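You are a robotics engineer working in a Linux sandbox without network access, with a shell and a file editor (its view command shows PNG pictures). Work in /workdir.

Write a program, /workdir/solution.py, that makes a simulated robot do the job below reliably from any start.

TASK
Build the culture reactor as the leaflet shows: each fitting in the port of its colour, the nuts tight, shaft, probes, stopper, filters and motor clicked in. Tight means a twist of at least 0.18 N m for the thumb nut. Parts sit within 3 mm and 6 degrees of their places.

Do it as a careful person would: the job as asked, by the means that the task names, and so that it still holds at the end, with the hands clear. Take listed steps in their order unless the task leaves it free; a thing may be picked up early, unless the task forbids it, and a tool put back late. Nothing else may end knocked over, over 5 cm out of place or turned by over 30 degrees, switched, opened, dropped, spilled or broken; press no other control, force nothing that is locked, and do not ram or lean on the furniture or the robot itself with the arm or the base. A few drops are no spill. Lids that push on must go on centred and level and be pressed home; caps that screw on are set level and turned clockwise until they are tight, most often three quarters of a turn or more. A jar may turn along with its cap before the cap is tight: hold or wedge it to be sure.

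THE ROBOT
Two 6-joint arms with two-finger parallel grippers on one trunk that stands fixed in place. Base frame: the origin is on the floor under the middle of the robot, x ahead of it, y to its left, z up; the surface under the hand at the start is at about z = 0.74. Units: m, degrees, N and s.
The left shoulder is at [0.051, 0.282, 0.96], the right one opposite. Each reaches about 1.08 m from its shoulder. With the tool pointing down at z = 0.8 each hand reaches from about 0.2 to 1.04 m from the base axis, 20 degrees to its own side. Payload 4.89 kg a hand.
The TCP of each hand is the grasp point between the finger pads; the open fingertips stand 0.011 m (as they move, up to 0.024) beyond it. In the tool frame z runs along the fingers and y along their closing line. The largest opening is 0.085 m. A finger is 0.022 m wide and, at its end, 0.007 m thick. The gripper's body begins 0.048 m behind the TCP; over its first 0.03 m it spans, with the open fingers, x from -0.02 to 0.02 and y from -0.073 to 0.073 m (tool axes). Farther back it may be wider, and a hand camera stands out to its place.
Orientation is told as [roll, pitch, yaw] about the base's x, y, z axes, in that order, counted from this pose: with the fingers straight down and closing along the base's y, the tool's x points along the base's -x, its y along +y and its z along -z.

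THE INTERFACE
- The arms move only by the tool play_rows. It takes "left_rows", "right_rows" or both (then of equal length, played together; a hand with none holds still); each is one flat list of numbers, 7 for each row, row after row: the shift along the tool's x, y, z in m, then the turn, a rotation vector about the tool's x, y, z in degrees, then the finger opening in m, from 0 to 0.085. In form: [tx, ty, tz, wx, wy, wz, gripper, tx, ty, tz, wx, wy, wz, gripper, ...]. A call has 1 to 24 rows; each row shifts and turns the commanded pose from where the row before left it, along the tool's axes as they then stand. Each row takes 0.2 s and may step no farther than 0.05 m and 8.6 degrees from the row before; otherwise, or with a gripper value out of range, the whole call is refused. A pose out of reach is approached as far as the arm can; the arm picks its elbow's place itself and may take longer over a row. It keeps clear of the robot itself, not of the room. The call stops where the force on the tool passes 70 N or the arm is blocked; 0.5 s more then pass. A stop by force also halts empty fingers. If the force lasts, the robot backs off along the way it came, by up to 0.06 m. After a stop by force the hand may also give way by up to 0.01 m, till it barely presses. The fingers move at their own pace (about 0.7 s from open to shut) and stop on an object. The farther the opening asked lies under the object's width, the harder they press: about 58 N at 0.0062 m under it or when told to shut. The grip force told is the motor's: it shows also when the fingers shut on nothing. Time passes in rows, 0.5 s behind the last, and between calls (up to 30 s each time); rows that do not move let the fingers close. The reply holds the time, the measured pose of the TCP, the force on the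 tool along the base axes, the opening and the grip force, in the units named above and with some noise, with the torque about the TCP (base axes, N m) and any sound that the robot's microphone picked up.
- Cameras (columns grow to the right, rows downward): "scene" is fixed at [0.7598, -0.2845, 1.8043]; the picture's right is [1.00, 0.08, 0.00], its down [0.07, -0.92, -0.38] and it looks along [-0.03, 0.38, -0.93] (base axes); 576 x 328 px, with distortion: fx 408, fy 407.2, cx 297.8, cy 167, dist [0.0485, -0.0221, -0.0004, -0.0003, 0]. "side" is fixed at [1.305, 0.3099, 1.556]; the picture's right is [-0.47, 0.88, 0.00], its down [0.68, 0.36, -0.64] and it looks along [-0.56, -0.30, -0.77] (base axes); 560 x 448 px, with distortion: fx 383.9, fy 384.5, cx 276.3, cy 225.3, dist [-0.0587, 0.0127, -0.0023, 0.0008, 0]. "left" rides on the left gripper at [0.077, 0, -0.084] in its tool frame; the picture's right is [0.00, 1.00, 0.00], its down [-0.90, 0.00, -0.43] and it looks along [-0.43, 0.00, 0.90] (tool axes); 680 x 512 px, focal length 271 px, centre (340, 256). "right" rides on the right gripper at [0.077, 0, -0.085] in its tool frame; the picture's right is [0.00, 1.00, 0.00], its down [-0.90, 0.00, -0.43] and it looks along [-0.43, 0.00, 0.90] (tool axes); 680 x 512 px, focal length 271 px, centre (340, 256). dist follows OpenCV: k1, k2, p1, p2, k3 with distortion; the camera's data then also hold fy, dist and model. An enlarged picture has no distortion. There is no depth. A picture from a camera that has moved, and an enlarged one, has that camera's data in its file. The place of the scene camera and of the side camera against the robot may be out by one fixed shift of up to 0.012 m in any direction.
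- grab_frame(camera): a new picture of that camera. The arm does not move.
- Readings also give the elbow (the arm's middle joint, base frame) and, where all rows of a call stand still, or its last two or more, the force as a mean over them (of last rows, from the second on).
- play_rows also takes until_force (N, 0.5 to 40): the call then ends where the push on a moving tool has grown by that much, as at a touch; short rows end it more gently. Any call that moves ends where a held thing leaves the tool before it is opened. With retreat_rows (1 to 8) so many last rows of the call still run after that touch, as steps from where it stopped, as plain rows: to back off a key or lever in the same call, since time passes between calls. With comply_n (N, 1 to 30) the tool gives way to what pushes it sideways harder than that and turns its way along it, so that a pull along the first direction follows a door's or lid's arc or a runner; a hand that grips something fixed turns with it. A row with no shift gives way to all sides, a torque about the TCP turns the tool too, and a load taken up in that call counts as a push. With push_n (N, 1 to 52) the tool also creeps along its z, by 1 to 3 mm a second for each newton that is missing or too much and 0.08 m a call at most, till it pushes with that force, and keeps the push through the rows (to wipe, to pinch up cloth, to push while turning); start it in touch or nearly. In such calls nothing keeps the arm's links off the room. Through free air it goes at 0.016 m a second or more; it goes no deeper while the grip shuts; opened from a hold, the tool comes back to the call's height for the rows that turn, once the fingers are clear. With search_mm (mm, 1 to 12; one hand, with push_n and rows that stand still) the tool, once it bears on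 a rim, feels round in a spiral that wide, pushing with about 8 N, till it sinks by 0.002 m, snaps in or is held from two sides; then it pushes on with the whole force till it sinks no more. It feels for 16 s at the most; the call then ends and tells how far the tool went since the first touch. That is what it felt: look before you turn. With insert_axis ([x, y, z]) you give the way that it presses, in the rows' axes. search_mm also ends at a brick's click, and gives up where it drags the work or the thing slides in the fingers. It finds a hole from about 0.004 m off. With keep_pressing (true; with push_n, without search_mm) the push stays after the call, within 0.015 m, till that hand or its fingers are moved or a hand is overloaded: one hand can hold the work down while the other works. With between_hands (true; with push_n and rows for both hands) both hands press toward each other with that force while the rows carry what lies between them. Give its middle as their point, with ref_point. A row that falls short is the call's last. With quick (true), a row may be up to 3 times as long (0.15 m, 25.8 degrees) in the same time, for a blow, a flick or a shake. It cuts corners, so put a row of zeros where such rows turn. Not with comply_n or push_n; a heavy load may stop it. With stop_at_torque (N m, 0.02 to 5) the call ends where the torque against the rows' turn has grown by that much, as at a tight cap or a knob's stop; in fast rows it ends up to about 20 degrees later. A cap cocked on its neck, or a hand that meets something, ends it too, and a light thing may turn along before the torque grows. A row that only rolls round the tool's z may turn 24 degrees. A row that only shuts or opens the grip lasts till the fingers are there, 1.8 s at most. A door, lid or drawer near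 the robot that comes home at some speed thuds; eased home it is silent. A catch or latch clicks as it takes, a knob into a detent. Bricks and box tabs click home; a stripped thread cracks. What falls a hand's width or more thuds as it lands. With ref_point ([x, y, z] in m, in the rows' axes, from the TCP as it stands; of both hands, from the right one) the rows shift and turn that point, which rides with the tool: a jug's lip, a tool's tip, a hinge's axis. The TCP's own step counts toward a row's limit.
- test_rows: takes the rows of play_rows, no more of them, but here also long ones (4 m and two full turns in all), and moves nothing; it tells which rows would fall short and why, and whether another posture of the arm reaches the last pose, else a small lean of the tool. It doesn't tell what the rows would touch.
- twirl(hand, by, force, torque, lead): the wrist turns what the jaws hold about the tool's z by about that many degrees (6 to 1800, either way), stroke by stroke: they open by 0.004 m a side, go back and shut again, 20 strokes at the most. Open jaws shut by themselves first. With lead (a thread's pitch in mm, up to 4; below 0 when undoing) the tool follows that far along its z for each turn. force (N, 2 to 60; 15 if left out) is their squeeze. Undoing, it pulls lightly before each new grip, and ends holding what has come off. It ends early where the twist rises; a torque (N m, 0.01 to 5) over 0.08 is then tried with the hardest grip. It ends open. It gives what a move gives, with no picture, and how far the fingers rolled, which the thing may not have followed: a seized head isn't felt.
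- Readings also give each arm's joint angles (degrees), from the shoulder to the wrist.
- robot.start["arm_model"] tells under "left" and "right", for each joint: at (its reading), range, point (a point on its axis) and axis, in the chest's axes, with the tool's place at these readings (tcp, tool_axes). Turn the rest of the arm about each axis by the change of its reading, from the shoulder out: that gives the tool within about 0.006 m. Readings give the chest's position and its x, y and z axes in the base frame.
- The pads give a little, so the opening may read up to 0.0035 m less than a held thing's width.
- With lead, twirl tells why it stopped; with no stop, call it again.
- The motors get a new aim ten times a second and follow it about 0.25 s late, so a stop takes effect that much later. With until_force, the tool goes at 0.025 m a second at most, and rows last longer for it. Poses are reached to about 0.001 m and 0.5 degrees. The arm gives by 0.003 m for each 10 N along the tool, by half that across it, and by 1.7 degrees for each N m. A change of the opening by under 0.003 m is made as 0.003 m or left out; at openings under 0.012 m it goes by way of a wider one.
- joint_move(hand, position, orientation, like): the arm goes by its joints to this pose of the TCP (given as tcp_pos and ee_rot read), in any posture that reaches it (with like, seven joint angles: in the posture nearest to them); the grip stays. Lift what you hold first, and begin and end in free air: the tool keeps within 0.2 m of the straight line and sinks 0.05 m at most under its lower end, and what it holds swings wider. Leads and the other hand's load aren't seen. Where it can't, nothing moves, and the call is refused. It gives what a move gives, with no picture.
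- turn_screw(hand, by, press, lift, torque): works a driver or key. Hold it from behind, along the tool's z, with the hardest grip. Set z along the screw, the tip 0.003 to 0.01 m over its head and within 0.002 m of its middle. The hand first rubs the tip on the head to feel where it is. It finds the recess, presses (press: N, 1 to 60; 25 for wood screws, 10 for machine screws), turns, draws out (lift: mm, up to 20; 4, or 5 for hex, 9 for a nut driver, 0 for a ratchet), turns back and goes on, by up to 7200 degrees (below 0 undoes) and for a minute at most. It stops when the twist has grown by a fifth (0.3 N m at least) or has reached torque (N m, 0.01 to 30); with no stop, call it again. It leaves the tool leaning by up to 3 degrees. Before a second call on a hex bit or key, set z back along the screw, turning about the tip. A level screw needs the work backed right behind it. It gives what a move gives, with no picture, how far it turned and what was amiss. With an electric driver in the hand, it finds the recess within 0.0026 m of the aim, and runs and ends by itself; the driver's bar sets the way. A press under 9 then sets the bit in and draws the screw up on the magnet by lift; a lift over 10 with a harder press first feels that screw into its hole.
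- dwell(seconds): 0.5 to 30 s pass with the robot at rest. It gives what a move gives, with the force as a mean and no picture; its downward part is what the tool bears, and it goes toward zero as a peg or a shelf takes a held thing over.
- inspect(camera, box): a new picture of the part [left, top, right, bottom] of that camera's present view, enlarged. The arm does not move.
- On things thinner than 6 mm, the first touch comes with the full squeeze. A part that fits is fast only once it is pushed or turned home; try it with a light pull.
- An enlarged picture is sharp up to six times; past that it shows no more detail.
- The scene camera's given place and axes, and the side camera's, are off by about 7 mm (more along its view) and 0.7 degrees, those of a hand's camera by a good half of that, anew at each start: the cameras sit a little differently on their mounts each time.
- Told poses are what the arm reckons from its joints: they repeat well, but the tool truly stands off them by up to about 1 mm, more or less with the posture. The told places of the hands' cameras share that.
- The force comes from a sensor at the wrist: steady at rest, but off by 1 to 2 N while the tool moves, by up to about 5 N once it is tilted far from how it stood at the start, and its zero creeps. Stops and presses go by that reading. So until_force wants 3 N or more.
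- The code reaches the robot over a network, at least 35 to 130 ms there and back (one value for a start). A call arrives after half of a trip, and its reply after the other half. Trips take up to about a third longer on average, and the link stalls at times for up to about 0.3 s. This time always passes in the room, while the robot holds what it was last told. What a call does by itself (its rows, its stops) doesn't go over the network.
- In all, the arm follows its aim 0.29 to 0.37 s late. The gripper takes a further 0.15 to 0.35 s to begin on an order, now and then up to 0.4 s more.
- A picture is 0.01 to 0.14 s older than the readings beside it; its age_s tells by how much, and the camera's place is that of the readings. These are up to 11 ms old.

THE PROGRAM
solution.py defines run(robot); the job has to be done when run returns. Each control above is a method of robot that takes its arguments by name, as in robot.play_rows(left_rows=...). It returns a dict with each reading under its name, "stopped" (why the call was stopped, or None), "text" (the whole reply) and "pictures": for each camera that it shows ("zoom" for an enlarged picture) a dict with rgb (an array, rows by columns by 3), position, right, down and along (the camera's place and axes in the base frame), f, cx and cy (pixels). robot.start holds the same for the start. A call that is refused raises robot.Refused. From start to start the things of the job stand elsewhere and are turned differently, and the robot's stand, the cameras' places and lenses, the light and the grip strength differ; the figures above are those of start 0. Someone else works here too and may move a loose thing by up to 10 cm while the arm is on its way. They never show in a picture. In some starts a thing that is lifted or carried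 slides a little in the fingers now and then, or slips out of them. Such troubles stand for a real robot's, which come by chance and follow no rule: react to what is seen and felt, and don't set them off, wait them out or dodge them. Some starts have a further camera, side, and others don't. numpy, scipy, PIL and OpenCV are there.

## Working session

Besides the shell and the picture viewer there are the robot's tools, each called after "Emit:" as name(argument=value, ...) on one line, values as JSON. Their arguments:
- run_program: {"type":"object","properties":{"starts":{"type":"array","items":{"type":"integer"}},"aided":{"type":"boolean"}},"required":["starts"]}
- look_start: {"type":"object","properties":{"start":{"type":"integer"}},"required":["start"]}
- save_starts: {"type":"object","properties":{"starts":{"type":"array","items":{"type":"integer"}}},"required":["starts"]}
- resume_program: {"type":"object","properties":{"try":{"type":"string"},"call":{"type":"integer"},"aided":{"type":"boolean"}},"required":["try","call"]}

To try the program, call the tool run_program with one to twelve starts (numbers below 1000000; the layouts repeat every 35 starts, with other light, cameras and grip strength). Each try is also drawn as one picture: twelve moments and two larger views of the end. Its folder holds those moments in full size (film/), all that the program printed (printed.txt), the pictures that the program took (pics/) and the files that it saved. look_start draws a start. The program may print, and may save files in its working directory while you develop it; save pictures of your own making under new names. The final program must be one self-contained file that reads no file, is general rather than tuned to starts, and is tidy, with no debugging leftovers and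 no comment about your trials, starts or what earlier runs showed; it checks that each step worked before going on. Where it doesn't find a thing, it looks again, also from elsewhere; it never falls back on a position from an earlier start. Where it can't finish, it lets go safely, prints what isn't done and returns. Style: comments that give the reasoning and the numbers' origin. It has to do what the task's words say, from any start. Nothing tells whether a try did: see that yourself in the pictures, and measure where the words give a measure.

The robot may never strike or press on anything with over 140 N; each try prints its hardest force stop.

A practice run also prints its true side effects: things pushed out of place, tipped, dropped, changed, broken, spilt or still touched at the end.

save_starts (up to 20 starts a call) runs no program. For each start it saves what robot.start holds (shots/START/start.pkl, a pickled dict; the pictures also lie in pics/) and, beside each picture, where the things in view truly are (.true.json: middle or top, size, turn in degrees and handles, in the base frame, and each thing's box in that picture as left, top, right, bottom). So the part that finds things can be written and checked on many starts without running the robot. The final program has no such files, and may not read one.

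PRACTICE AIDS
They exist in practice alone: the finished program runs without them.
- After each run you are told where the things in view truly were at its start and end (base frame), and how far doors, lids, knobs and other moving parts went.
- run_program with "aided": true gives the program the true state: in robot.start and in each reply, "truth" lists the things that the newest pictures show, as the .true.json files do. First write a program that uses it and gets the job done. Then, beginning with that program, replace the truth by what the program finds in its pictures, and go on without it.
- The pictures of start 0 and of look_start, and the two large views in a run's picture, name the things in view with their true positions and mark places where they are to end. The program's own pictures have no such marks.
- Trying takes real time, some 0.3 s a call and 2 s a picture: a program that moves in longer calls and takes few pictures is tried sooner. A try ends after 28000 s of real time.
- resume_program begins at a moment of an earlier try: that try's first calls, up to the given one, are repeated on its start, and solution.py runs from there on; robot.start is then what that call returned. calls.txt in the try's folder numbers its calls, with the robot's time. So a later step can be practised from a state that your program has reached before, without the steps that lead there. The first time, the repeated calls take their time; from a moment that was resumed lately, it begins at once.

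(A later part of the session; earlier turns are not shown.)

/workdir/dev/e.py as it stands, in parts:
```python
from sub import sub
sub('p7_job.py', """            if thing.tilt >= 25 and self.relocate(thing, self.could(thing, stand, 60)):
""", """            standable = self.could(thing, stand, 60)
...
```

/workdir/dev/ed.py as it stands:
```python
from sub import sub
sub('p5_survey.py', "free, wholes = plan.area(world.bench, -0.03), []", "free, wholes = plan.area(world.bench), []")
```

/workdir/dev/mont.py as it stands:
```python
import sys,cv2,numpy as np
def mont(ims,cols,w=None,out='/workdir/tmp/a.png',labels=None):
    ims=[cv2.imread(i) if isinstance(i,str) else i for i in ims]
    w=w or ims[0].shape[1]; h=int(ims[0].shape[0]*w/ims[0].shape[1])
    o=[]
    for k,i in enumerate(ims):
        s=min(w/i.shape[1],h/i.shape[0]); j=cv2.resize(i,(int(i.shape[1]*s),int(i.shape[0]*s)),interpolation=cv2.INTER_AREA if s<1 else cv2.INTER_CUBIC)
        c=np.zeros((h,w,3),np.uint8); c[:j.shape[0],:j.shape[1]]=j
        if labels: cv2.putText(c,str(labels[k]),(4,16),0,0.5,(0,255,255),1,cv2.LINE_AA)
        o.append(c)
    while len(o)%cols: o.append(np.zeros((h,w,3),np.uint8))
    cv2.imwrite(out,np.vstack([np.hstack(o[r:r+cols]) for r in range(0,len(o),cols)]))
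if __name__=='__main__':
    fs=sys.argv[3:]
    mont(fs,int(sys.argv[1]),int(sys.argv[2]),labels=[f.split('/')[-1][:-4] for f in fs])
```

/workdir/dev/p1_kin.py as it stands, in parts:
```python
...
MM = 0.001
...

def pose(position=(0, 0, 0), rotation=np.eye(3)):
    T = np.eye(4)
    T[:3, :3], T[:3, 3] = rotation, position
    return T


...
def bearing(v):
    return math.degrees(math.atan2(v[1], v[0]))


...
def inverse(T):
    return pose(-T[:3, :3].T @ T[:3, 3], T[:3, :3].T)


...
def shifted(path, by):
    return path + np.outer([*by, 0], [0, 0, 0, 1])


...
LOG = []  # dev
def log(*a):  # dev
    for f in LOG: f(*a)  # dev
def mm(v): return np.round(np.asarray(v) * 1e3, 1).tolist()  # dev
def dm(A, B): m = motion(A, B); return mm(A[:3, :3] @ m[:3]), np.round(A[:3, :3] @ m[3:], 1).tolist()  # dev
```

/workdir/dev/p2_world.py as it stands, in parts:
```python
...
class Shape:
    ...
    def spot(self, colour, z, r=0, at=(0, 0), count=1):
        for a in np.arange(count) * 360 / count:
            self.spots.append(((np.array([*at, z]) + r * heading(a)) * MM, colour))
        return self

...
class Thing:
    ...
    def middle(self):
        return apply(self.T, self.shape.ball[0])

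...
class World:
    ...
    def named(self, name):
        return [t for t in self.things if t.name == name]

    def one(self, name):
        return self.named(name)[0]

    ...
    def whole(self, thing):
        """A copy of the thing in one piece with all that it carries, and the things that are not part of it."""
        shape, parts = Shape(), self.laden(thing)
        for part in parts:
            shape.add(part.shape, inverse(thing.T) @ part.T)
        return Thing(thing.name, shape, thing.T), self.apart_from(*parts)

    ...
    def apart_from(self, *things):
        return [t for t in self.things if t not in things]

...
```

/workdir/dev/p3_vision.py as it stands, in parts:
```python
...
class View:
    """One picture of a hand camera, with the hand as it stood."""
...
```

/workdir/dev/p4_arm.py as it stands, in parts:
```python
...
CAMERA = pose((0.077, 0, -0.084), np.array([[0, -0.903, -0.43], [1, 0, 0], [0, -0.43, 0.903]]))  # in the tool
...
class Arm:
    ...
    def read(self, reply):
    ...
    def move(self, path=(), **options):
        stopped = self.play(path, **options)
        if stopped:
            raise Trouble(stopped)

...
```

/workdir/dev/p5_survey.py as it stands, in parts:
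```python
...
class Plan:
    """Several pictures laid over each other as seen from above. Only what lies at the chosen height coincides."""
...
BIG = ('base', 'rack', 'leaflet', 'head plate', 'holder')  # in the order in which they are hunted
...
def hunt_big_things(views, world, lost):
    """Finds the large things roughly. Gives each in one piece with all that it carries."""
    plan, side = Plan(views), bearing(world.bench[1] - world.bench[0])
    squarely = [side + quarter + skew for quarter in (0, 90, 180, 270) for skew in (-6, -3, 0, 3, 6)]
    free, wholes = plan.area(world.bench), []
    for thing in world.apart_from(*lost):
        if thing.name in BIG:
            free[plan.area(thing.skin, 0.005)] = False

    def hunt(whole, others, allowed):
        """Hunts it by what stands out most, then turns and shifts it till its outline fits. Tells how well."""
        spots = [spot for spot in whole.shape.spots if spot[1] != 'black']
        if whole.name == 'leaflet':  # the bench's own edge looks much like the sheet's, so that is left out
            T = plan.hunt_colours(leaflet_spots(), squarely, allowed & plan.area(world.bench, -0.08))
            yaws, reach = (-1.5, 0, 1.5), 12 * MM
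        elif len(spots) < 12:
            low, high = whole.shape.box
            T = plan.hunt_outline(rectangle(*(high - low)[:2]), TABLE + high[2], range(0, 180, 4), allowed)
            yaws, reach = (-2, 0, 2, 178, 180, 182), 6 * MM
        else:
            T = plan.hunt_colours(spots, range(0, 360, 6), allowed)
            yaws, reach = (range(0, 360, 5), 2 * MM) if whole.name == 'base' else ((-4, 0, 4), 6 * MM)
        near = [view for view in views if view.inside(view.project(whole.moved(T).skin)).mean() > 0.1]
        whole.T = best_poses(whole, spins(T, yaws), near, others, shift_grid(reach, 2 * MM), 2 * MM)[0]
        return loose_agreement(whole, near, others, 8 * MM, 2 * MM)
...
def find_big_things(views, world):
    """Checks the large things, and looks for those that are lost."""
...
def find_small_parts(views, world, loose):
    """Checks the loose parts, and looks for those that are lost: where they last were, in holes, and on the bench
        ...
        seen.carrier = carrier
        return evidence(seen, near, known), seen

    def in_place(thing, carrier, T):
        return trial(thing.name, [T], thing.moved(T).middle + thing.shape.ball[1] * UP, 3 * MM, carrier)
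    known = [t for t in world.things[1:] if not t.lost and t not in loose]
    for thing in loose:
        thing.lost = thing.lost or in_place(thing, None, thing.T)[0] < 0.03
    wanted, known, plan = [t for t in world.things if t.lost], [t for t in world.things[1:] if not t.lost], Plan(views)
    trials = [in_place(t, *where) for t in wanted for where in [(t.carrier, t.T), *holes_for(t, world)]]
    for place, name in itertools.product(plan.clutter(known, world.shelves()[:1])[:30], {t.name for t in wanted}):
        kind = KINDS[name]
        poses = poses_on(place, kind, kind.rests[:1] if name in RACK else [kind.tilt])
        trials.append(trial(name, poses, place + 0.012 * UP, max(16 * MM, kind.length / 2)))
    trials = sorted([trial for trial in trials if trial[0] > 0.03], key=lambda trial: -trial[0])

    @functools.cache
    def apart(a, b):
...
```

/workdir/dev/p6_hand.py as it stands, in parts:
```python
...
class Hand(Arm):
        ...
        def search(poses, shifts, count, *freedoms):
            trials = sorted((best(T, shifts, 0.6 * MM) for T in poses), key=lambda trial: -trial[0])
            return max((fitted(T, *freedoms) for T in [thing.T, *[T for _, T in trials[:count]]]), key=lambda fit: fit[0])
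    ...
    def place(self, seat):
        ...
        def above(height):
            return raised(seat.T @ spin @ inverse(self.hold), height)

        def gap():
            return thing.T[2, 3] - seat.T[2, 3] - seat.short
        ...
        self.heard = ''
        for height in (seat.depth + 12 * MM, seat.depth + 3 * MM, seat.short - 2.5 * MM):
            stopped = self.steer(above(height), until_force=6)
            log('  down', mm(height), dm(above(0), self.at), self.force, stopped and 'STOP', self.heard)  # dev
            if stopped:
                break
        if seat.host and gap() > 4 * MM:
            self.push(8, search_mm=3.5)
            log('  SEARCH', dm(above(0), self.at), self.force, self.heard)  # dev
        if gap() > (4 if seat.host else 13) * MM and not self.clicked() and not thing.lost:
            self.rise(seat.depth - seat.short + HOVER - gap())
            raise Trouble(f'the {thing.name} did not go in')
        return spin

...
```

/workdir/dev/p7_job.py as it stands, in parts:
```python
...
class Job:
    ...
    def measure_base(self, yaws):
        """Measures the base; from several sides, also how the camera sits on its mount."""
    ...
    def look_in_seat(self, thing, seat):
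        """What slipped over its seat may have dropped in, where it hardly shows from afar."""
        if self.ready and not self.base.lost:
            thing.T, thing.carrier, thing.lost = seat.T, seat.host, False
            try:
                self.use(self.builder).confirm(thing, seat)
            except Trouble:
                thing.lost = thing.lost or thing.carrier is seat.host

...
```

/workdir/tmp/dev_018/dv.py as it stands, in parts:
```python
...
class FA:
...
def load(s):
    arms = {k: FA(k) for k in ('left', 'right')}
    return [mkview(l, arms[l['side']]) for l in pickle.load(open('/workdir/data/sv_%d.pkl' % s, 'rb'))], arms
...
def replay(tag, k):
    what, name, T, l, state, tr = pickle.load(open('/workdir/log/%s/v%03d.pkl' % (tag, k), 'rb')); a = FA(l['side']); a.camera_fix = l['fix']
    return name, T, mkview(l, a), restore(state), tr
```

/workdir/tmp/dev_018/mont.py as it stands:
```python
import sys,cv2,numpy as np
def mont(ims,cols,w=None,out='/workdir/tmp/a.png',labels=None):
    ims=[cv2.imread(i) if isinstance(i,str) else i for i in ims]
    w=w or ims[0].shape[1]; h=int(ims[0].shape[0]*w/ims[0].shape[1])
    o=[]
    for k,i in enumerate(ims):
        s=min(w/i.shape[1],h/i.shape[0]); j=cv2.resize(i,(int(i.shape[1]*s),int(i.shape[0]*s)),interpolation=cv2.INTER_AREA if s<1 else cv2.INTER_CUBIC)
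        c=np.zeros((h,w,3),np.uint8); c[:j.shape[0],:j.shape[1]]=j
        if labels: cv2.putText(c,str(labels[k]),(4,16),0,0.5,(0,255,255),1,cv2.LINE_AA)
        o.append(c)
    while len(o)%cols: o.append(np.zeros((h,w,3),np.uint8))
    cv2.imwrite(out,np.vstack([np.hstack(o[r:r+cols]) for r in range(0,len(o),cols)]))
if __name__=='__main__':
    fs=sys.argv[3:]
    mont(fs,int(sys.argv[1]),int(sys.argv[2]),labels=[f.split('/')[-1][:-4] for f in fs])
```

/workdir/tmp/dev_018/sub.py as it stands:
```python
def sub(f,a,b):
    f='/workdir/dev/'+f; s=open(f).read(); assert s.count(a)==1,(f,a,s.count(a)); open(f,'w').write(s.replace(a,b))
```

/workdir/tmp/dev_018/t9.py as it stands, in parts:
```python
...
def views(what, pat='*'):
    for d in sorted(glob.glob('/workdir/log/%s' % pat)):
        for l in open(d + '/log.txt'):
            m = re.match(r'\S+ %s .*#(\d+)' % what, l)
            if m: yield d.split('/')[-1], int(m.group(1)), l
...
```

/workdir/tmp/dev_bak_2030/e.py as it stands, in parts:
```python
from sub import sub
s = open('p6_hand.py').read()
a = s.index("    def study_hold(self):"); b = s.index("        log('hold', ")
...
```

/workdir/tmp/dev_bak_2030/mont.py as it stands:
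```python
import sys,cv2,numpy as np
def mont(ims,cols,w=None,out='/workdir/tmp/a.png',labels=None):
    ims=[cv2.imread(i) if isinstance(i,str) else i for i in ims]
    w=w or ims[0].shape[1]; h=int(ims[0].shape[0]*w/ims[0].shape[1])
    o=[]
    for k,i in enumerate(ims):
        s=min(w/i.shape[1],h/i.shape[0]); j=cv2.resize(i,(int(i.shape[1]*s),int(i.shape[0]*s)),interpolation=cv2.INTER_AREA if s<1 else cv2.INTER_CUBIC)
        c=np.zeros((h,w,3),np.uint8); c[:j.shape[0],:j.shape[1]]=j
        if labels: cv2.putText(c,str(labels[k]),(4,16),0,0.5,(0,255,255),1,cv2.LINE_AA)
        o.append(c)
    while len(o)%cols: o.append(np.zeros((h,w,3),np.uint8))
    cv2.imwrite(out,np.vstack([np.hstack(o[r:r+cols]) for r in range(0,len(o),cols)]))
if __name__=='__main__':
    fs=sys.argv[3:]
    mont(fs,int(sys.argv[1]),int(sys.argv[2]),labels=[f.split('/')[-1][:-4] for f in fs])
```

```bash
cd /workdir/dev; grep -vE " (off|risen|down|stroke|pushed|touch|press) " ../log/rp_042_start176/log.txt | grep -vE "pic [0-9]+ $" | cut -c1-200 | head -75 | tail -62
```

```text
32/0s   found plastic impeller [608.0, 33.4, 749.5] tilt 0 gain 0.234
32/0s   found steel impeller [805.5, 380.6, 749.5] tilt 0 gain 0.221
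32/0s   found spacer sleeve [728.1, 229.1, 750.0] tilt 0 gain 0.203
32/0s   found filter [580.4, -54.3, 752.3] tilt 90 gain 0.199
32/0s   found filter [673.1, -232.2, 752.3] tilt 90 gain 0.195
32/0s   found thumb nut [848.6, 260.6, 749.0] tilt 0 gain 0.182
32/0s   found blanking stopper [537.6, -179.7, 748.8] tilt 90 gain 0.180
32/0s   found thumb nut [886.1, 293.2, 749.0] tilt 0 gain 0.179
32/0s   found thumb nut [629.9, 120.4, 749.0] tilt 0 gain 0.171
32/0s survey [('rack', [781.8, -57.5]), ('base', [922.6, 58.4]), ('leafl', [1242.2, 68.9]), ('holde', [675.9, -16.8]), ('head ', [1063.5, 184.7])]  []
32/0s clutter []
32/0s == stage 1 stirrer shaft cpu 57
32/0s draw [-110.0, 90.0, 0.0] ['thumb nut', 'motor']
34/0s   rests 0.63 0.63 differ 0
34/0s fit thumb nut [849.7, 259.1, 749.0] by [1.1, -1.5, -0.0] tilt 0.0 agree 0.63 #1
34/0s relocate thumb nut left [945.0, 385.0] lean 0 tilt 0 to 0
36/0s fit thumb nut [849.9, 258.9, 748.8] by [0.2, -0.1, -0.1] tilt 0.0 agree 0.72 #2
39/0s grip 26.0 ([-0.3, -0.2, -0.4], [-0.0, -0.0, -0.0]) [0. 0. 0.]
42/0s hold 0.79 ([1.0, -0.7, -1.0], [1.0, 0.2, 0.0]) slid 0.81 ([0.0, -1.8, -2.6], [-0.1, 0.5, 2.9]) #3
47/0s draw [-110.0, 90.0, 0.0] ['motor']
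49/0s   rests 0.66 0.66 differ 0
49/0s fit motor [740.5, 93.1, 759.0] by [0.6, -1.1, 0.0] tilt 90.0 agree 0.66 #4
49/0s relocate motor left [429.1, -70.8] lean 90 tilt 90 to 90
51/0s fit motor [740.8, 93.2, 759.0] by [0.3, 0.1, -0.0] tilt 90.0 agree 0.68 #5
54/0s grip 38.6 ([-0.1, -0.1, -0.5], [0.0, -0.1, -0.0]) [0. 0. 0.]
57/0s hold 0.63 ([1.2, -1.1, -1.5], [1.1, -0.3, 0.1]) slid 0.62 ([0.9, -1.4, -2.0], [-2.0, -1.4, 0.6]) #6
62/0s draw [-110.0, 90.0, 0.0] []
65/0s base [923.1, 58.8, 740.0] -130.95 ([0.5, 0.4, 0.0], [0.0, 0.0, 0.0]) agree 0.67 0.45 ([2.8, -4.6, -3.8], [0.1, 0.2, -0.2]) #7
71/0s drag [-110.0, 90.0, 0.0] [-110.0, 90.0, -0.0] 38.6 [0. 0. 0.]
84/0s base [814.2, 149.5, 740.0] -130.89 ([1.1, 0.7, -0.0], [0.0, 0.0, 0.1]) agree 0.76 0.57 ([1.2, -4.1, -4.1], [0.2, 0.3, -0.2]) #8 #9 #10 #11 #12
86/0s fit stirrer shaft [762.8, -106.3, 804.5] by [-0.3, -0.7, -0.0] tilt 0.2 agree 0.88 #13
86/0s pick stirrer shaft lean 12 [2.6, -0.0, 120.2]
88/0s fit stirrer shaft [762.6, -106.7, 804.2] by [-0.1, -0.4, -0.3] tilt 0.3 agree 0.75 #14
91/0s grip 10.0 ([0.0, 0.0, -0.5], [0.0, -0.0, 0.1]) [0. 0. 0.]
95/0s hold 0.82 ([0.3, 0.3, -0.4], [0.0, 0.1, 0.1]) slid 0.82 ([0.3, 0.1, -2.0], [0.1, -0.1, 0.2]) #15
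96/0s sight base ([0.4, 0.2, 0.0], [0.0, 0.0, 0.0]) agree 0.78 of 155 #16
113/0s   pic 164 DIVERGED 25
113/0s confirm stirrer shaft [-0.3, -0.4, 0.8] agree 0.78 345.6 #17
113/0s == stage 2 steel impeller cpu 70
116/0s   rests 0.76 0.76 differ 0
116/0s fit steel impeller [805.7, 380.2, 749.5] by [0.1, -0.5, -0.0] tilt 0.0 agree 0.76 #18
116/0s pick steel impeller lean 0 [0.0, 0.0, 35.9]
118/0s fit steel impeller [805.6, 380.2, 749.5] by [-0.0, -0.0, 0.1] tilt 0.0 agree 0.63 #19
121/0s grip 18.0 ([0.1, -0.1, -0.1], [-0.0, -0.0, 0.1]) [0. 0. 0.]
124/0s hold 0.51 ([0.0, -0.2, -0.5], [-0.3, 0.3, -1.3]) slid 0.52 ([-0.5, -0.8, -1.4], [-0.5, 0.4, -1.4]) #20
125/0s sight stirrer shaft ([-0.3, -0.3, 0.0], [0.0, 0.0, -0.0]) agree 0.87 of 301 #21
131/0s confirm steel impeller [0.4, -0.2, -1.8] agree 0.44 371.2 #22
131/0s == stage 3 spacer sleeve cpu 73
135/0s   rests 0.84 0.84 differ 0
135/0s fit spacer sleeve [728.0, 228.7, 749.9] by [-0.0, -0.4, -0.1] tilt 0.0 agree 0.84 #23
135/0s pick spacer sleeve lean 0 [0.0, 0.0, 28.4]
139/0s fit spacer sleeve [728.1, 228.7, 750.2] by [0.1, 0.1, 0.3] tilt 0.0 agree 0.71 #24
142/0s grip 17.0 ([-0.1, -0.1, -0.3], [-0.0, -0.0, -0.0]) [0. 0. 0.]
146/0s hold 0.54 ([-0.1, 0.5, -1.0], [0.2, -0.3, -0.0]) slid 0.56 ([0.5, -0.2, -2.0], [-0.0, 0.1, -0.3]) #25
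147/0s sight stirrer shaft ([0.3, -0.0, 0.0], [0.0, 0.0, 0.0]) agree 0.69 of 379 #26
153/0s confirm spacer sleeve [-0.1, -0.2, -0.8] agree 0.83 142.5 #27
153/0s == stage 4 plastic impeller cpu 74
157/0s   rests 0.88 0.88 differ 0
157/0s fit plastic impeller [607.8, 32.8, 749.5] by [-0.1, -0.6, 0.0] tilt 0.0 agree 0.88 #28
157/0s pick plastic impeller lean 0 [0.0, 0.0, 35.9]
159/0s fit plastic impeller [607.9, 32.9, 749.3] by [0.1, 0.1, -0.2] tilt 0.0 agree 0.75 #29
162/0s grip 18.0 ([0.2, -0.3, -0.4], [0.0, -0.1, 0.1]) [0. 0. 0.]
```

```bash
cd /workdir/dev; grep -E "sight|confirm|base|check|hold" ../log/rp_042_start176/log.txt | cut -c1-200 | sed -n 17,34p
```

```text
147/0s sight stirrer shaft ([0.3, -0.0, 0.0], [0.0, 0.0, 0.0]) agree 0.69 of 379 #26
153/0s confirm spacer sleeve [-0.1, -0.2, -0.8] agree 0.83 142.5 #27
165/0s hold 0.54 ([0.3, 0.0, -0.3], [0.1, -0.2, 0.7]) slid 0.54 ([0.8, -0.3, -1.2], [0.1, -0.1, 0.5]) #30
166/0s sight stirrer shaft ([-0.2, 0.2, 0.0], [0.0, 0.0, 0.0]) agree 0.71 of 389 #31
172/0s confirm plastic impeller [-0.1, -0.0, 0.0] agree 0.60 305.6 #32
186/0s hold 0.86 ([-0.2, -0.2, -0.4], [0.1, 0.2, 0.1]) slid 0.86 ([0.1, -0.0, -1.3], [0.7, -0.6, 0.0]) #35
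187/0s sight base ([0.0, 0.0, 0.0], [0.0, 0.0, 0.0]) agree 0.00 of 0 #36
193/0s confirm head plate [0.4, 0.3, -1.6] agree 0.88 875.2 #37
204/0s hold 0.73 ([-0.1, -0.5, -0.4], [0.1, -0.0, -0.0]) slid 0.75 ([-0.5, -1.2, -1.2], [-0.4, 0.2, 0.5]) #40
205/0s sight base ([-0.9, -0.8, 0.0], [0.0, 0.0, -0.1]) agree 0.65 of 294 #41
223/0s confirm thumb nut [-0.1, 0.1, 12.3] agree 0.05 139.2 #42
226/0s confirm thumb nut [0.5, -0.3, 17.4] agree 0.12 158.4 #43
228/0s confirm thumb nut [0.5, -0.3, 9.5] agree 0.10 171.7 #44
229/0s confirm thumb nut [0.0, 0.0, -2.0] agree 0.00 0.0 #45
231/0s confirm thumb nut [0.0, 0.0, -2.0] agree 0.00 0.0 #46
233/0s confirm thumb nut [0.0, 0.0, -2.0] agree 0.00 0.0 #47
264/0s   check base 0.12 1652.1
264/0s   check rack 0.58 1093.7
```

```bash
cd /workdir/dev; cat > t55.py <<'E'
import glob, re
for f in sorted(glob.glob('/workdir/log/0[1-4]*/log.txt')):
    L = open(f).read().split('\n'); st = ''
    for i, l in enumerate(L):
        if '== stage' in l: st = l.split('stage')[1].split('cpu')[0]
        if 'SEARCH' in l:
            prev = [x for x in L[max(i-6,0):i] if ' down ' in x][-1]
            nxt = next((x for x in L[i:] if ' sight ' in x or ' base ' in x), '')
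            t = lambda x: int(re.match(r'\d+/(\d+)', x)[1])
            print(f.split('/')[3], st, '%ds' % (t(l) - t(prev)), re.search(r'down (\S+ \(\[.*?\])', prev)[1], '->', re.search(r'SEARCH \((\[.*?\])', l)[1], '| next', ' '.join(nxt.split()[1:])[:75])
E
./py t55.py; grep -h -A1 "sight base" ../log/04*/log.txt ../log/035*/log.txt | grep sight | awk '{print $4,$5,$(NF-3),$(NF-1)}' | tr -d '([,' | awk '{d=sqrt($1*$1+$2*$2); if (d>1.0) print d, $0}' | sort -n | tail -12
```

```text
016_start26  9 thumb nut  6s 3.5 ([0.2, 0.4, 14.0] -> [0.2, 0.9, 5.3] | next sight stirrer shaft ([0.7, 1.8, 0.0], [0.0, 0.0, 0.0]) agree 0.84 #17 true-
018_start0  4 plastic impeller  11s -2.5 ([0.6, 0.5, 60.9] -> [0.1, -0.9, -0.9] | next sight base ([-0.8, 1.8, 0.0], [0.0, 0.0, 0.1]) agree 0.84 of 54 #29 true-se
018_start0  5 head plate  20s -2.5 ([0.1, -0.4, 34.7] -> [0.5, -1.7, -1.3] | next sight base ([1.2, -2.3, 0.0], [0.0, 0.0, 0.0]) agree 0.74 of 282 #34 true-s
018_start0  7 thumb nut  6s 3.5 ([0.2, 0.1, 14.0] -> [0.0, 0.6, 5.1] | next sight base ([-0.2, -0.6, 0.0], [0.0, 0.0, 0.1]) agree 0.73 of 354 #47 true-
018_start0  10 blanking stopper  18s -2.5 ([-0.0, -0.8, 10.7] -> [-1.5, -1.7, 1.2] | next sight head plate ([-0.6, -1.0, 0.0], [0.0, 0.0, -0.1]) agree 0.69 of 547 #6
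018_start0  18 motor  17s -2.5 ([0.0, -0.3, 8.1] -> [0.5, -1.3, 7.6] | next sight head plate ([0.3, 0.2, 0.0], [0.0, 0.0, 0.0]) agree 0.57 of 1128 #104
018_start0  18 motor  18s -2.5 ([0.7, -0.5, 14.0] -> [-2.3, -2.3, 7.2] | next sight head plate ([0.0, -0.1, 0.0], [0.0, 0.0, -0.1]) agree 0.57 of 1062 #1
018_start0  18 motor  18s -2.5 ([-0.1, -0.3, 8.3] -> [0.1, 1.3, 7.9] | next base [712.2, 86.9, 740.0] -1.40 ([-0.3, 0.4, 0.0], [0.0, 0.0, -0.4]) agree 
018_start0  18 motor  17s -2.5 ([-0.2, 0.3, 8.1] -> [-0.2, -1.3, 7.6] | next sight head plate ([0.2, 0.1, 0.0], [0.0, 0.0, 0.1]) agree 0.57 of 1115 #121
018_start0  18 motor  7s -2.5 ([0.5, -0.3, 8.6] -> [-2.0, 1.9, 8.7] | next sight head plate ([-0.1, -0.1, 0.0], [0.0, 0.0, -0.0]) agree 0.59 of 1128 #
018_start0  18 motor  17s -2.5 ([-0.1, 0.4, 8.4] -> [1.4, -0.7, 7.6] | next sight head plate ([-0.0, 0.1, 0.0], [0.0, 0.0, 0.0]) agree 0.56 of 1112 #12
018_start0  18 motor  17s -2.5 ([0.1, -0.7, 8.0] -> [-0.6, 0.2, 7.7] | next 
018_start26  13 acidity probe  9s -2.5 ([0.4, 0.6, 67.0] -> [-1.5, 0.1, 1.3] | next sight head plate ([-0.9, -0.2, 0.0], [0.0, 0.0, 0.3]) agree 0.79 of 243 #83
018_start26  18 motor  18s -2.5 ([-0.3, -0.1, 8.0] -> [-1.9, 1.9, 8.2] | next sight head plate ([0.2, -0.3, 0.0], [0.0, 0.0, -0.1]) agree 0.68 of 1106 #1
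018_start26  18 motor  18s -2.5 ([-0.2, 0.6, 24.2] -> [-1.6, -0.4, 7.3] | next sight head plate ([-0.1, 0.2, 0.0], [0.0, 0.0, 0.0]) agree 0.66 of 1037 #11
018_start26  18 motor  17s -2.5 ([0.0, 0.1, 8.3] -> [-2.3, 2.4, 8.0] | next base [825.5, 193.0, 740.0] -41.98 ([-0.0, 0.2, -0.0], [0.0, 0.0, 0.1]) agre
018_start26  18 motor  17s -2.5 ([-0.2, -0.0, 7.7] -> [-4.7, -0.1, 7.1] | next sight head plate ([-0.2, 0.3, 0.0], [0.0, 0.0, -0.1]) agree 0.65 of 1066 #1
018_start26  18 motor  17s -2.5 ([-0.3, 0.2, 8.3] -> [-2.8, -0.4, 7.7] | next sight head plate ([0.1, -0.2, 0.0], [0.0, 0.0, 0.0]) agree 0.67 of 1115 #12
018_start26  18 motor  17s -2.5 ([-0.5, 0.2, 7.8] -> [0.8, 2.9, 7.6] | next sight head plate ([0.2, 0.2, 0.0], [0.0, 0.0, 0.0]) agree 0.63 of 1093 #132
018_start26  18 motor  17s -2.5 ([-0.2, 0.0, 8.8] -> [-0.8, 0.8, 8.4] | next 
018_start3  18 motor  17s -2.5 ([0.2, -0.0, 8.4] -> [-2.5, -0.9, 8.0] | next sight head plate ([0.1, 0.2, 0.0], [0.0, 0.0, 0.1]) agree 0.74 of 1154 #102
018_start3  18 motor  17s -2.5 ([-0.1, -0.2, 7.6] -> [-2.3, 1.4, 7.6] | next sight head plate ([-0.1, 0.1, 0.0], [0.0, 0.0, 0.0]) agree 0.69 of 1058 #10
018_start3  18 motor  7s -2.5 ([-0.3, 0.1, 8.1] -> [-0.3, -1.0, 6.6] | next base [833.7, 178.6, 740.0] -18.03 ([0.4, -0.2, 0.0], [0.0, 0.0, -0.1]) agre
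018_start3  18 motor  10s -2.5 ([0.4, 0.1, 8.0] -> [0.8, -1.1, 6.5] | next sight head plate ([0.2, 0.1, 0.0], [0.0, 0.0, -0.3]) agree 0.76 of 1142 #11
018_start3  18 motor  11s -2.5 ([0.4, -0.3, 8.4] -> [0.0, -1.0, 6.6] | next sight head plate ([0.5, -0.2, 0.0], [0.0, 0.0, 0.2]) agree 0.76 of 1198 #12
018_start3  18 motor  11s -2.5 ([-0.2, -0.0, 8.0] -> [-0.3, -0.5, 6.5] | next sight head plate ([-0.2, 0.0, 0.0], [0.0, 0.0, -0.4]) agree 0.74 of 1142 #1
018_start3  18 motor  10s -2.5 ([-0.2, 0.2, 8.7] -> [-0.5, -0.6, 7.1] | next 
018_start7  5 head plate  19s -2.5 ([0.5, -0.1, 35.5] -> [0.8, 0.1, -0.9] | next sight base ([-0.7, 0.2, 0.0], [0.0, 0.0, -0.1]) agree 0.77 of 419 #55 true-
018_start7  6 thumb nut  8s 3.5 ([-0.1, -0.6, 13.8] -> [-0.3, -1.0, 4.5] | next sight base ([-0.2, -1.2, -0.0], [0.0, 0.0, 0.3]) agree 0.68 of 354 #60 true
018_start7  8 thumb nut  4s 3.5 ([0.3, -0.3, 13.6] -> [-0.5, -0.1, 5.3] | next sight stirrer shaft ([0.2, -0.2, 0.0], [0.0, 0.0, -0.0]) agree 0.74 of 106 
018_start9  7 thumb nut  3s 3.5 ([0.1, -0.3, 13.7] -> [-0.5, -0.2, 5.3] | next sight base ([-1.1, -0.3, 0.0], [0.0, 0.0, -0.1]) agree 0.70 of 133 #49 true
019_start11  11 temperature probe  10s -2.5 ([-0.1, 0.2, 56.5] -> [-0.5, -1.0, 1.1] | next sight head plate ([-0.0, -0.2, 0.0], [0.0, 0.0, 0.1]) agree 0.80 of 776 #74
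019_start2  10 blanking stopper  18s -2.5 ([0.2, 0.2, 11.3] -> [0.2, -0.5, 0.7] | next sight head plate ([0.2, -0.4, 0.0], [0.0, 0.0, 0.6]) agree 0.78 of 533 #66 
019_start7  5 head plate  9s -2.5 ([0.5, 0.2, 22.4] -> [-0.4, 0.7, 21.5] | next sight base ([-0.3, -0.1, 0.0], [0.0, 0.0, -0.0]) agree 0.79 of 256 #34 true
019_start7  5 head plate  18s -2.5 ([0.5, 0.1, 22.0] -> [0.9, -0.8, 19.8] | next sight base ([0.1, 0.1, 0.0], [0.0, 0.0, 0.0]) agree 0.92 of 237 #39 true-se
019_start8  4 plastic impeller  6s -2.5 ([0.6, -0.2, 61.2] -> [0.1, 0.1, -0.0] | next sight base ([0.1, 0.3, 0.0], [0.0, 0.0, -0.1]) agree 0.92 of 77 #29 true-se
026_start1  7 thumb nut  5s 3.5 ([-0.4, 0.6, 14.5] -> [-1.0, 1.6, 5.3] | next sight base ([-1.4, 2.0, 0.0], [0.0, 0.0, -0.2]) agree 0.82 of 363 #76 true-
026_start1  10 blanking stopper  19s -2.5 ([0.9, 0.3, 10.9] -> [0.8, 0.5, 0.6] | next sight head plate ([-0.2, 0.3, 0.0], [0.0, 0.0, -0.2]) agree 0.78 of 525 #92
026_start21  8 thumb nut  4s 3.5 ([0.5, 0.1, 14.0] -> [-0.1, 0.5, 5.8] | next sight stirrer shaft ([-0.1, 0.6, 0.0], [0.0, 0.0, 0.0]) agree 0.77 of 106 #
026_start21  10 blanking stopper  16s -2.5 ([0.6, -0.0, 11.3] -> [-0.0, -0.5, 1.0] | next sight head plate ([0.8, -0.6, 0.0], [0.0, 0.0, 0.1]) agree 0.75 of 701 #87 
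026_start24  5 head plate  7s -2.5 ([-0.2, -0.1, 35.2] -> [-1.5, -1.8, -0.1] | next sight base ([-1.3, -1.7, 0.0], [0.0, 0.0, -0.1]) agree 0.62 of 98 #41 true-
026_start31  1 stirrer shaft  19s -2.5 ([0.2, 0.1, 18.0] -> [0.9, -1.1, 17.6] | next sight base ([-0.1, -0.0, 0.0], [0.0, 0.0, 0.0]) agree 0.87 of 94 #16 true-s
026_start31  1 stirrer shaft  18s -2.5 ([0.3, -0.1, 17.9] -> [-1.8, -0.7, 17.3] | next sight rack ([-0.3, 0.5, -0.0], [0.0, 0.0, -0.6]) agree 0.86 of 299 #19
026_start31  1 stirrer shaft  18s -2.5 ([-0.2, -0.4, 31.5] -> [-2.0, -0.3, 31.0] | next base [819.1, 156.9, 740.0] -150.05 ([0.1, 0.0, 0.0], [0.0, 0.0, -0.1]) agre
026_start31  1 stirrer shaft  7s -2.5 ([-0.0, 0.0, 8.3] -> [-2.7, -0.5, -10.0] | next check base 0.58 1190.6
030_start41  3 spacer sleeve  7s 11.5 ([0.6, 0.6, 81.3] -> [0.2, 0.4, 7.1] | next sight stirrer shaft ([0.0, 0.6, 0.0], [0.0, 0.0, -0.0]) agree 0.69 of 434 #
035_start111  10 blanking stopper  17s -2.5 ([0.5, -0.1, 10.9] -> [0.1, 0.8, -0.1] | next sight head plate ([-1.1, 0.2, 0.0], [0.0, 0.0, 0.2]) agree 0.81 of 590 #68
035_start119  6 thumb nut  5s 3.5 ([0.0, -0.6, 14.4] -> [-0.3, -1.4, 5.9] | next check base 0.62 1003.7
035_start121  10 blanking stopper  3s -2.5 ([-0.0, -0.1, 10.5] -> [0.1, -0.4, 0.9] | next sight head plate ([0.1, -0.2, 0.0], [0.0, 0.0, -0.2]) agree 0.79 of 597 #80
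035_start122  3 spacer sleeve  7s 11.5 ([0.6, -0.5, 80.8] -> [-0.2, 0.1, 7.7] | next sight stirrer shaft ([-0.6, -0.2, 0.0], [0.0, 0.0, -0.0]) agree 0.70 of 464
035_start127  10 blanking stopper  3s -2.5 ([0.0, 0.4, 10.7] -> [-0.6, -0.1, 0.4] | next sight head plate ([-0.3, -0.9, 0.0], [0.0, 0.0, -0.1]) agree 0.76 of 613 #7
035_start130  3 spacer sleeve  7s 11.5 ([-0.1, 0.5, 81.4] -> [-0.2, -0.2, 6.6] | next sight stirrer shaft ([-0.2, -0.0, 0.0], [0.0, 0.0, -0.0]) agree 0.65 of 454
041_start140  4 plastic impeller  10s -2.5 ([0.4, -0.5, 61.0] -> [-0.7, -1.1, -0.2] | next sight base ([-0.6, 0.6, 0.0], [0.0, 0.0, -0.0]) agree 0.81 of 34 #47
041_start147  10 blanking stopper  19s -2.5 ([-0.2, -0.3, 11.6] -> [-1.3, 0.7, 1.0] | next sight head plate ([-0.7, 1.0, 0.0], [0.0, 0.0, 0.0]) agree 0.77 of 534 #65
041_start148  3 spacer sleeve  7s 11.5 ([0.5, -0.1, 80.9] -> [-0.0, 0.3, 6.8] | next sight stirrer shaft ([0.1, 0.1, 0.0], [0.0, 0.0, 0.0]) agree 0.65 of 450 #2
041_start159  6 thumb nut  6s 3.5 ([0.4, -0.2, 14.2] -> [-0.4, 0.2, 5.6] | next sight base ([-0.3, -0.9, -0.0], [0.0, 0.0, 0.4]) agree 0.79 of 301 #47
041_start161  10 blanking stopper  19s -2.5 ([-0.2, 0.5, 10.9] -> [-0.2, 1.9, 0.8] | next sight head plate ([0.1, 0.2, 0.0], [0.0, 0.0, 0.2]) agree 0.80 of 610 #89
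041_start167  5 head plate  11s -2.5 ([0.1, 0.0, 35.5] -> [-1.6, 0.1, -0.2] | next sight base ([-1.0, -0.7, 0.0], [0.0, 0.0, 0.0]) agree 0.85 of 270 #38
1.23693 -1.2 0.3 0.77 357
1.253 -0.6 1.1 0.70 240
1.26491 -0.4 -1.2 0.76 405
1.27279 0.9 0.9 0.67 128
1.36015 -0.8 -1.1 0.64 99
1.40357 -1.4 -0.1 0.72 144
1.47648 0.7 -1.3 0.76 285
1.48661 -1.0 1.1 0.71 187
1.5 0.0 -1.5 0.81 253
1.50333 0.1 1.5 0.66 384
1.52971 0.3 1.5 0.71 96
1.62788 -0.3 1.6 0.73 398
```

```bash
cd /workdir/dev; L=../log/rp_042_start176; ./py mont.py 2 760 $L/040.jpg $L/041.jpg $L/042.jpg $L/037.jpg
```

```text
(no output)
```

```bash
cd /workdir/dev; cat > e1.py <<'E'
from sub import sub
sub('p5_survey.py', '''    for thing in world.apart_from(*lost):
        if thing.name in BIG:
''', '''    for thing in world.apart_from(*lost):
        if thing.name in BIG and not thing.carrier:
''')
sub('p5_survey.py', '''        spots = [spot for spot in whole.shape.spots if spot[1] != 'black']
''', '''        bright = [spot for spot in whole.shape.spots if spot[1] not in ('black', 'gasket')]
        spots = bright or whole.shape.spots  # the head plate hides the gasket
''')
sub('p5_survey.py', '''            yaws, reach = (range(0, 360, 5), 2 * MM) if whole.name == 'base' else ((-4, 0, 4), 6 * MM)
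''', '''            yaws, reach = ((-4, 0, 4), 6 * MM) if bright else (range(0, 360, 5), 2 * MM)
''')
sub('p5_survey.py', '''    wanted, known, plan = [t for t in world.things if t.lost], [t for t in world.things[1:] if not t.lost], Plan(views)
''', '''    wanted = [t for t in world.things if t.lost and t.name not in BIG]
    known, plan = [t for t in world.things[1:] if not t.lost], Plan(views)
''')
sub('p6_hand.py', '''            log('  SEARCH', dm(above(0), self.at), self.force, self.heard)  # dev
''', '''            log('  SEARCH', dm(above(0), self.at), self.force, self.heard)  # dev
            if gap() < 4 * MM:  # the search may have dragged the host along, which then stands where the part is
                self.world.move(seat.host, shifted(seat.host.T, (thing.T - seat.T)[:3, 3] * (1, 1, 0)))
''')
sub('p7_job.py', '''        if self.ready and not self.base.lost:
            thing.T, thing.carrier, thing.lost = seat.T, seat.host, False
''', '''        if self.ready and not self.base.lost:
            self.measure_base([0])  # or else it is the reactor that has moved
            thing.T, thing.carrier, thing.lost = seat.T, seat.host, False
''')
E
./py e1.py; cat > t56.py <<'E'
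import glob, json, os
from dv import *
from p7_job import *
import p1_kin
p1_kin.LOG[:] = [lambda *a: print(*[x for x in a if not isinstance(x, (tuple, View))])]
name, T, v, w, tr = replay('rp_042_start176', 41)
w.bench = pickle.load(open('/workdir/data/s_1.pkl', 'rb'))[1]
job = pickle.load(open('/workdir/log/rp_042_start176/6.pkl', 'rb'))[0]; w.bench = job.world.bench
arms = {h.side: FA(h.side) for h in job.hands}
for h in job.hands: arms[h.side].camera_fix = h.camera_fix
d = '/workdir/runs/042_start176/pics/'; views = []
for k in (318, 321, 325, 328, 331, 334, 337, 341, 345, 348, 351, 354, 357, 360, 364):
    f = d + '%d_zoom.png' % k; j = json.load(open(f[:-3] + 'json')); j['rgb'] = cv2.imread(f)[:, :, ::-1].copy()
    if j['rgb'].shape[:2] != (512, 680) or abs(j['f'] - 461) > 3: print('skip', k, j['f']); continue
    a = arms['right' if len(views) < 7 else 'left']; a.at = pose(j['position'], np.array([j['right'], j['down'], j['along']]).T) @ inverse(CAMERA); views.append(View(j, a))
b = w.one('base'); nut = min(w.named('thumb nut'), key=lambda t: -t.middle[2]); nut.T = b.T @ pose((0, .074, .116)); nut.carrier = b; nut.lost = True
print(mm(b.T[:3, 3]), bearing(b.T[:, 0]), len(views))
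find_big_things(views, w); print(mm(b.T[:3, 3]), bearing(b.T[:, 0]), b.lost)
print([(t.name, t.carrier and t.carrier.name) for t in find_small_parts(views, w, [t for t in w.things if t.kind and not t.carrier and t.name not in BIG])])
E
./py t56.py
```

```text
skip 364 577.2
[814.6, 149.7, 740.0] -130.88221352416835 14
  check base 0.13 978.9
  check rack 0.61 933.9
  check holder 0.81 276.9
  hunt base 0.68
[811.1, 139.2, 740.0] -128.50248347016552 False
  found thumb nut [871.9, 94.7, 865.0] tilt 0 gain 0.146
[('thumb nut', 'base')]
```

```bash
cd /workdir/dev; cat > t57.py <<'E'
import glob, re, pickle, os
import numpy as np
for d in sorted(glob.glob('/workdir/log/0[234]*')):
    L = open(d + '/log.txt').read().split('\n')
    if not any('stage 0' in l for l in L[:2]): continue
    st = ''; out = []
    for i, l in enumerate(L):
        if '== stage' in l: st = l.split('stage')[1].split()[0]
        m = re.search(r'TROUBLE (?:the (.*) is not where it was|the fingers (?:did not close on|met something on their way to) the (\S+ ?\S*))', l)
        if m:
            name = (m[1] or m[2]).replace(' as', '')
            prev = [re.search(r'fit %s (\[.*?\])' % name, x) for x in L[max(i-8,0):i]]; prev = [p for p in prev if p]
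            nxt = next((p for p in (re.search(r'(?:found|fit) %s (\[.*?\])' % name, x) for x in L[i:i+60]) if p), None)
            dist = np.linalg.norm(np.subtract(eval(prev[-1][1]), eval(nxt[1]))[:2]) if prev and nxt else -1
            out.append('%s:%s%s %.0f' % (st, name[:9], '' if m[1] else '*', dist))
    print(os.path.basename(d), 'last', st, out)
E
./py t57.py
```

```text
020_start12 last 0 ['0:thumb nut -1', '0:drive cou -1', '0:spacer sl -1']
020_start14 last 0 ['0:blanking  -1', '0:filter 261']
020_start17 last 0 ['0:drive cou -1', '0:blanking  -1', '0:filter 267', '0:filter -1']
020_start19 last 0 ['0:thumb nut -1', '0:filter 509', '0:filter -1']
020_start20 last 0 ['0:thumb nut 180', '0:filter 90', '0:motor -1']Traceback (most recent call last):
  File "/workdir/dev/t57.py", line 4, in <module>
    L = open(d + '/log.txt').read().split('\n')
        ~~~~^^^^^^^^^^^^^^^^
FileNotFoundError: [Errno 2] No such file or directory: '/workdir/log/022_start10/log.txt'
```

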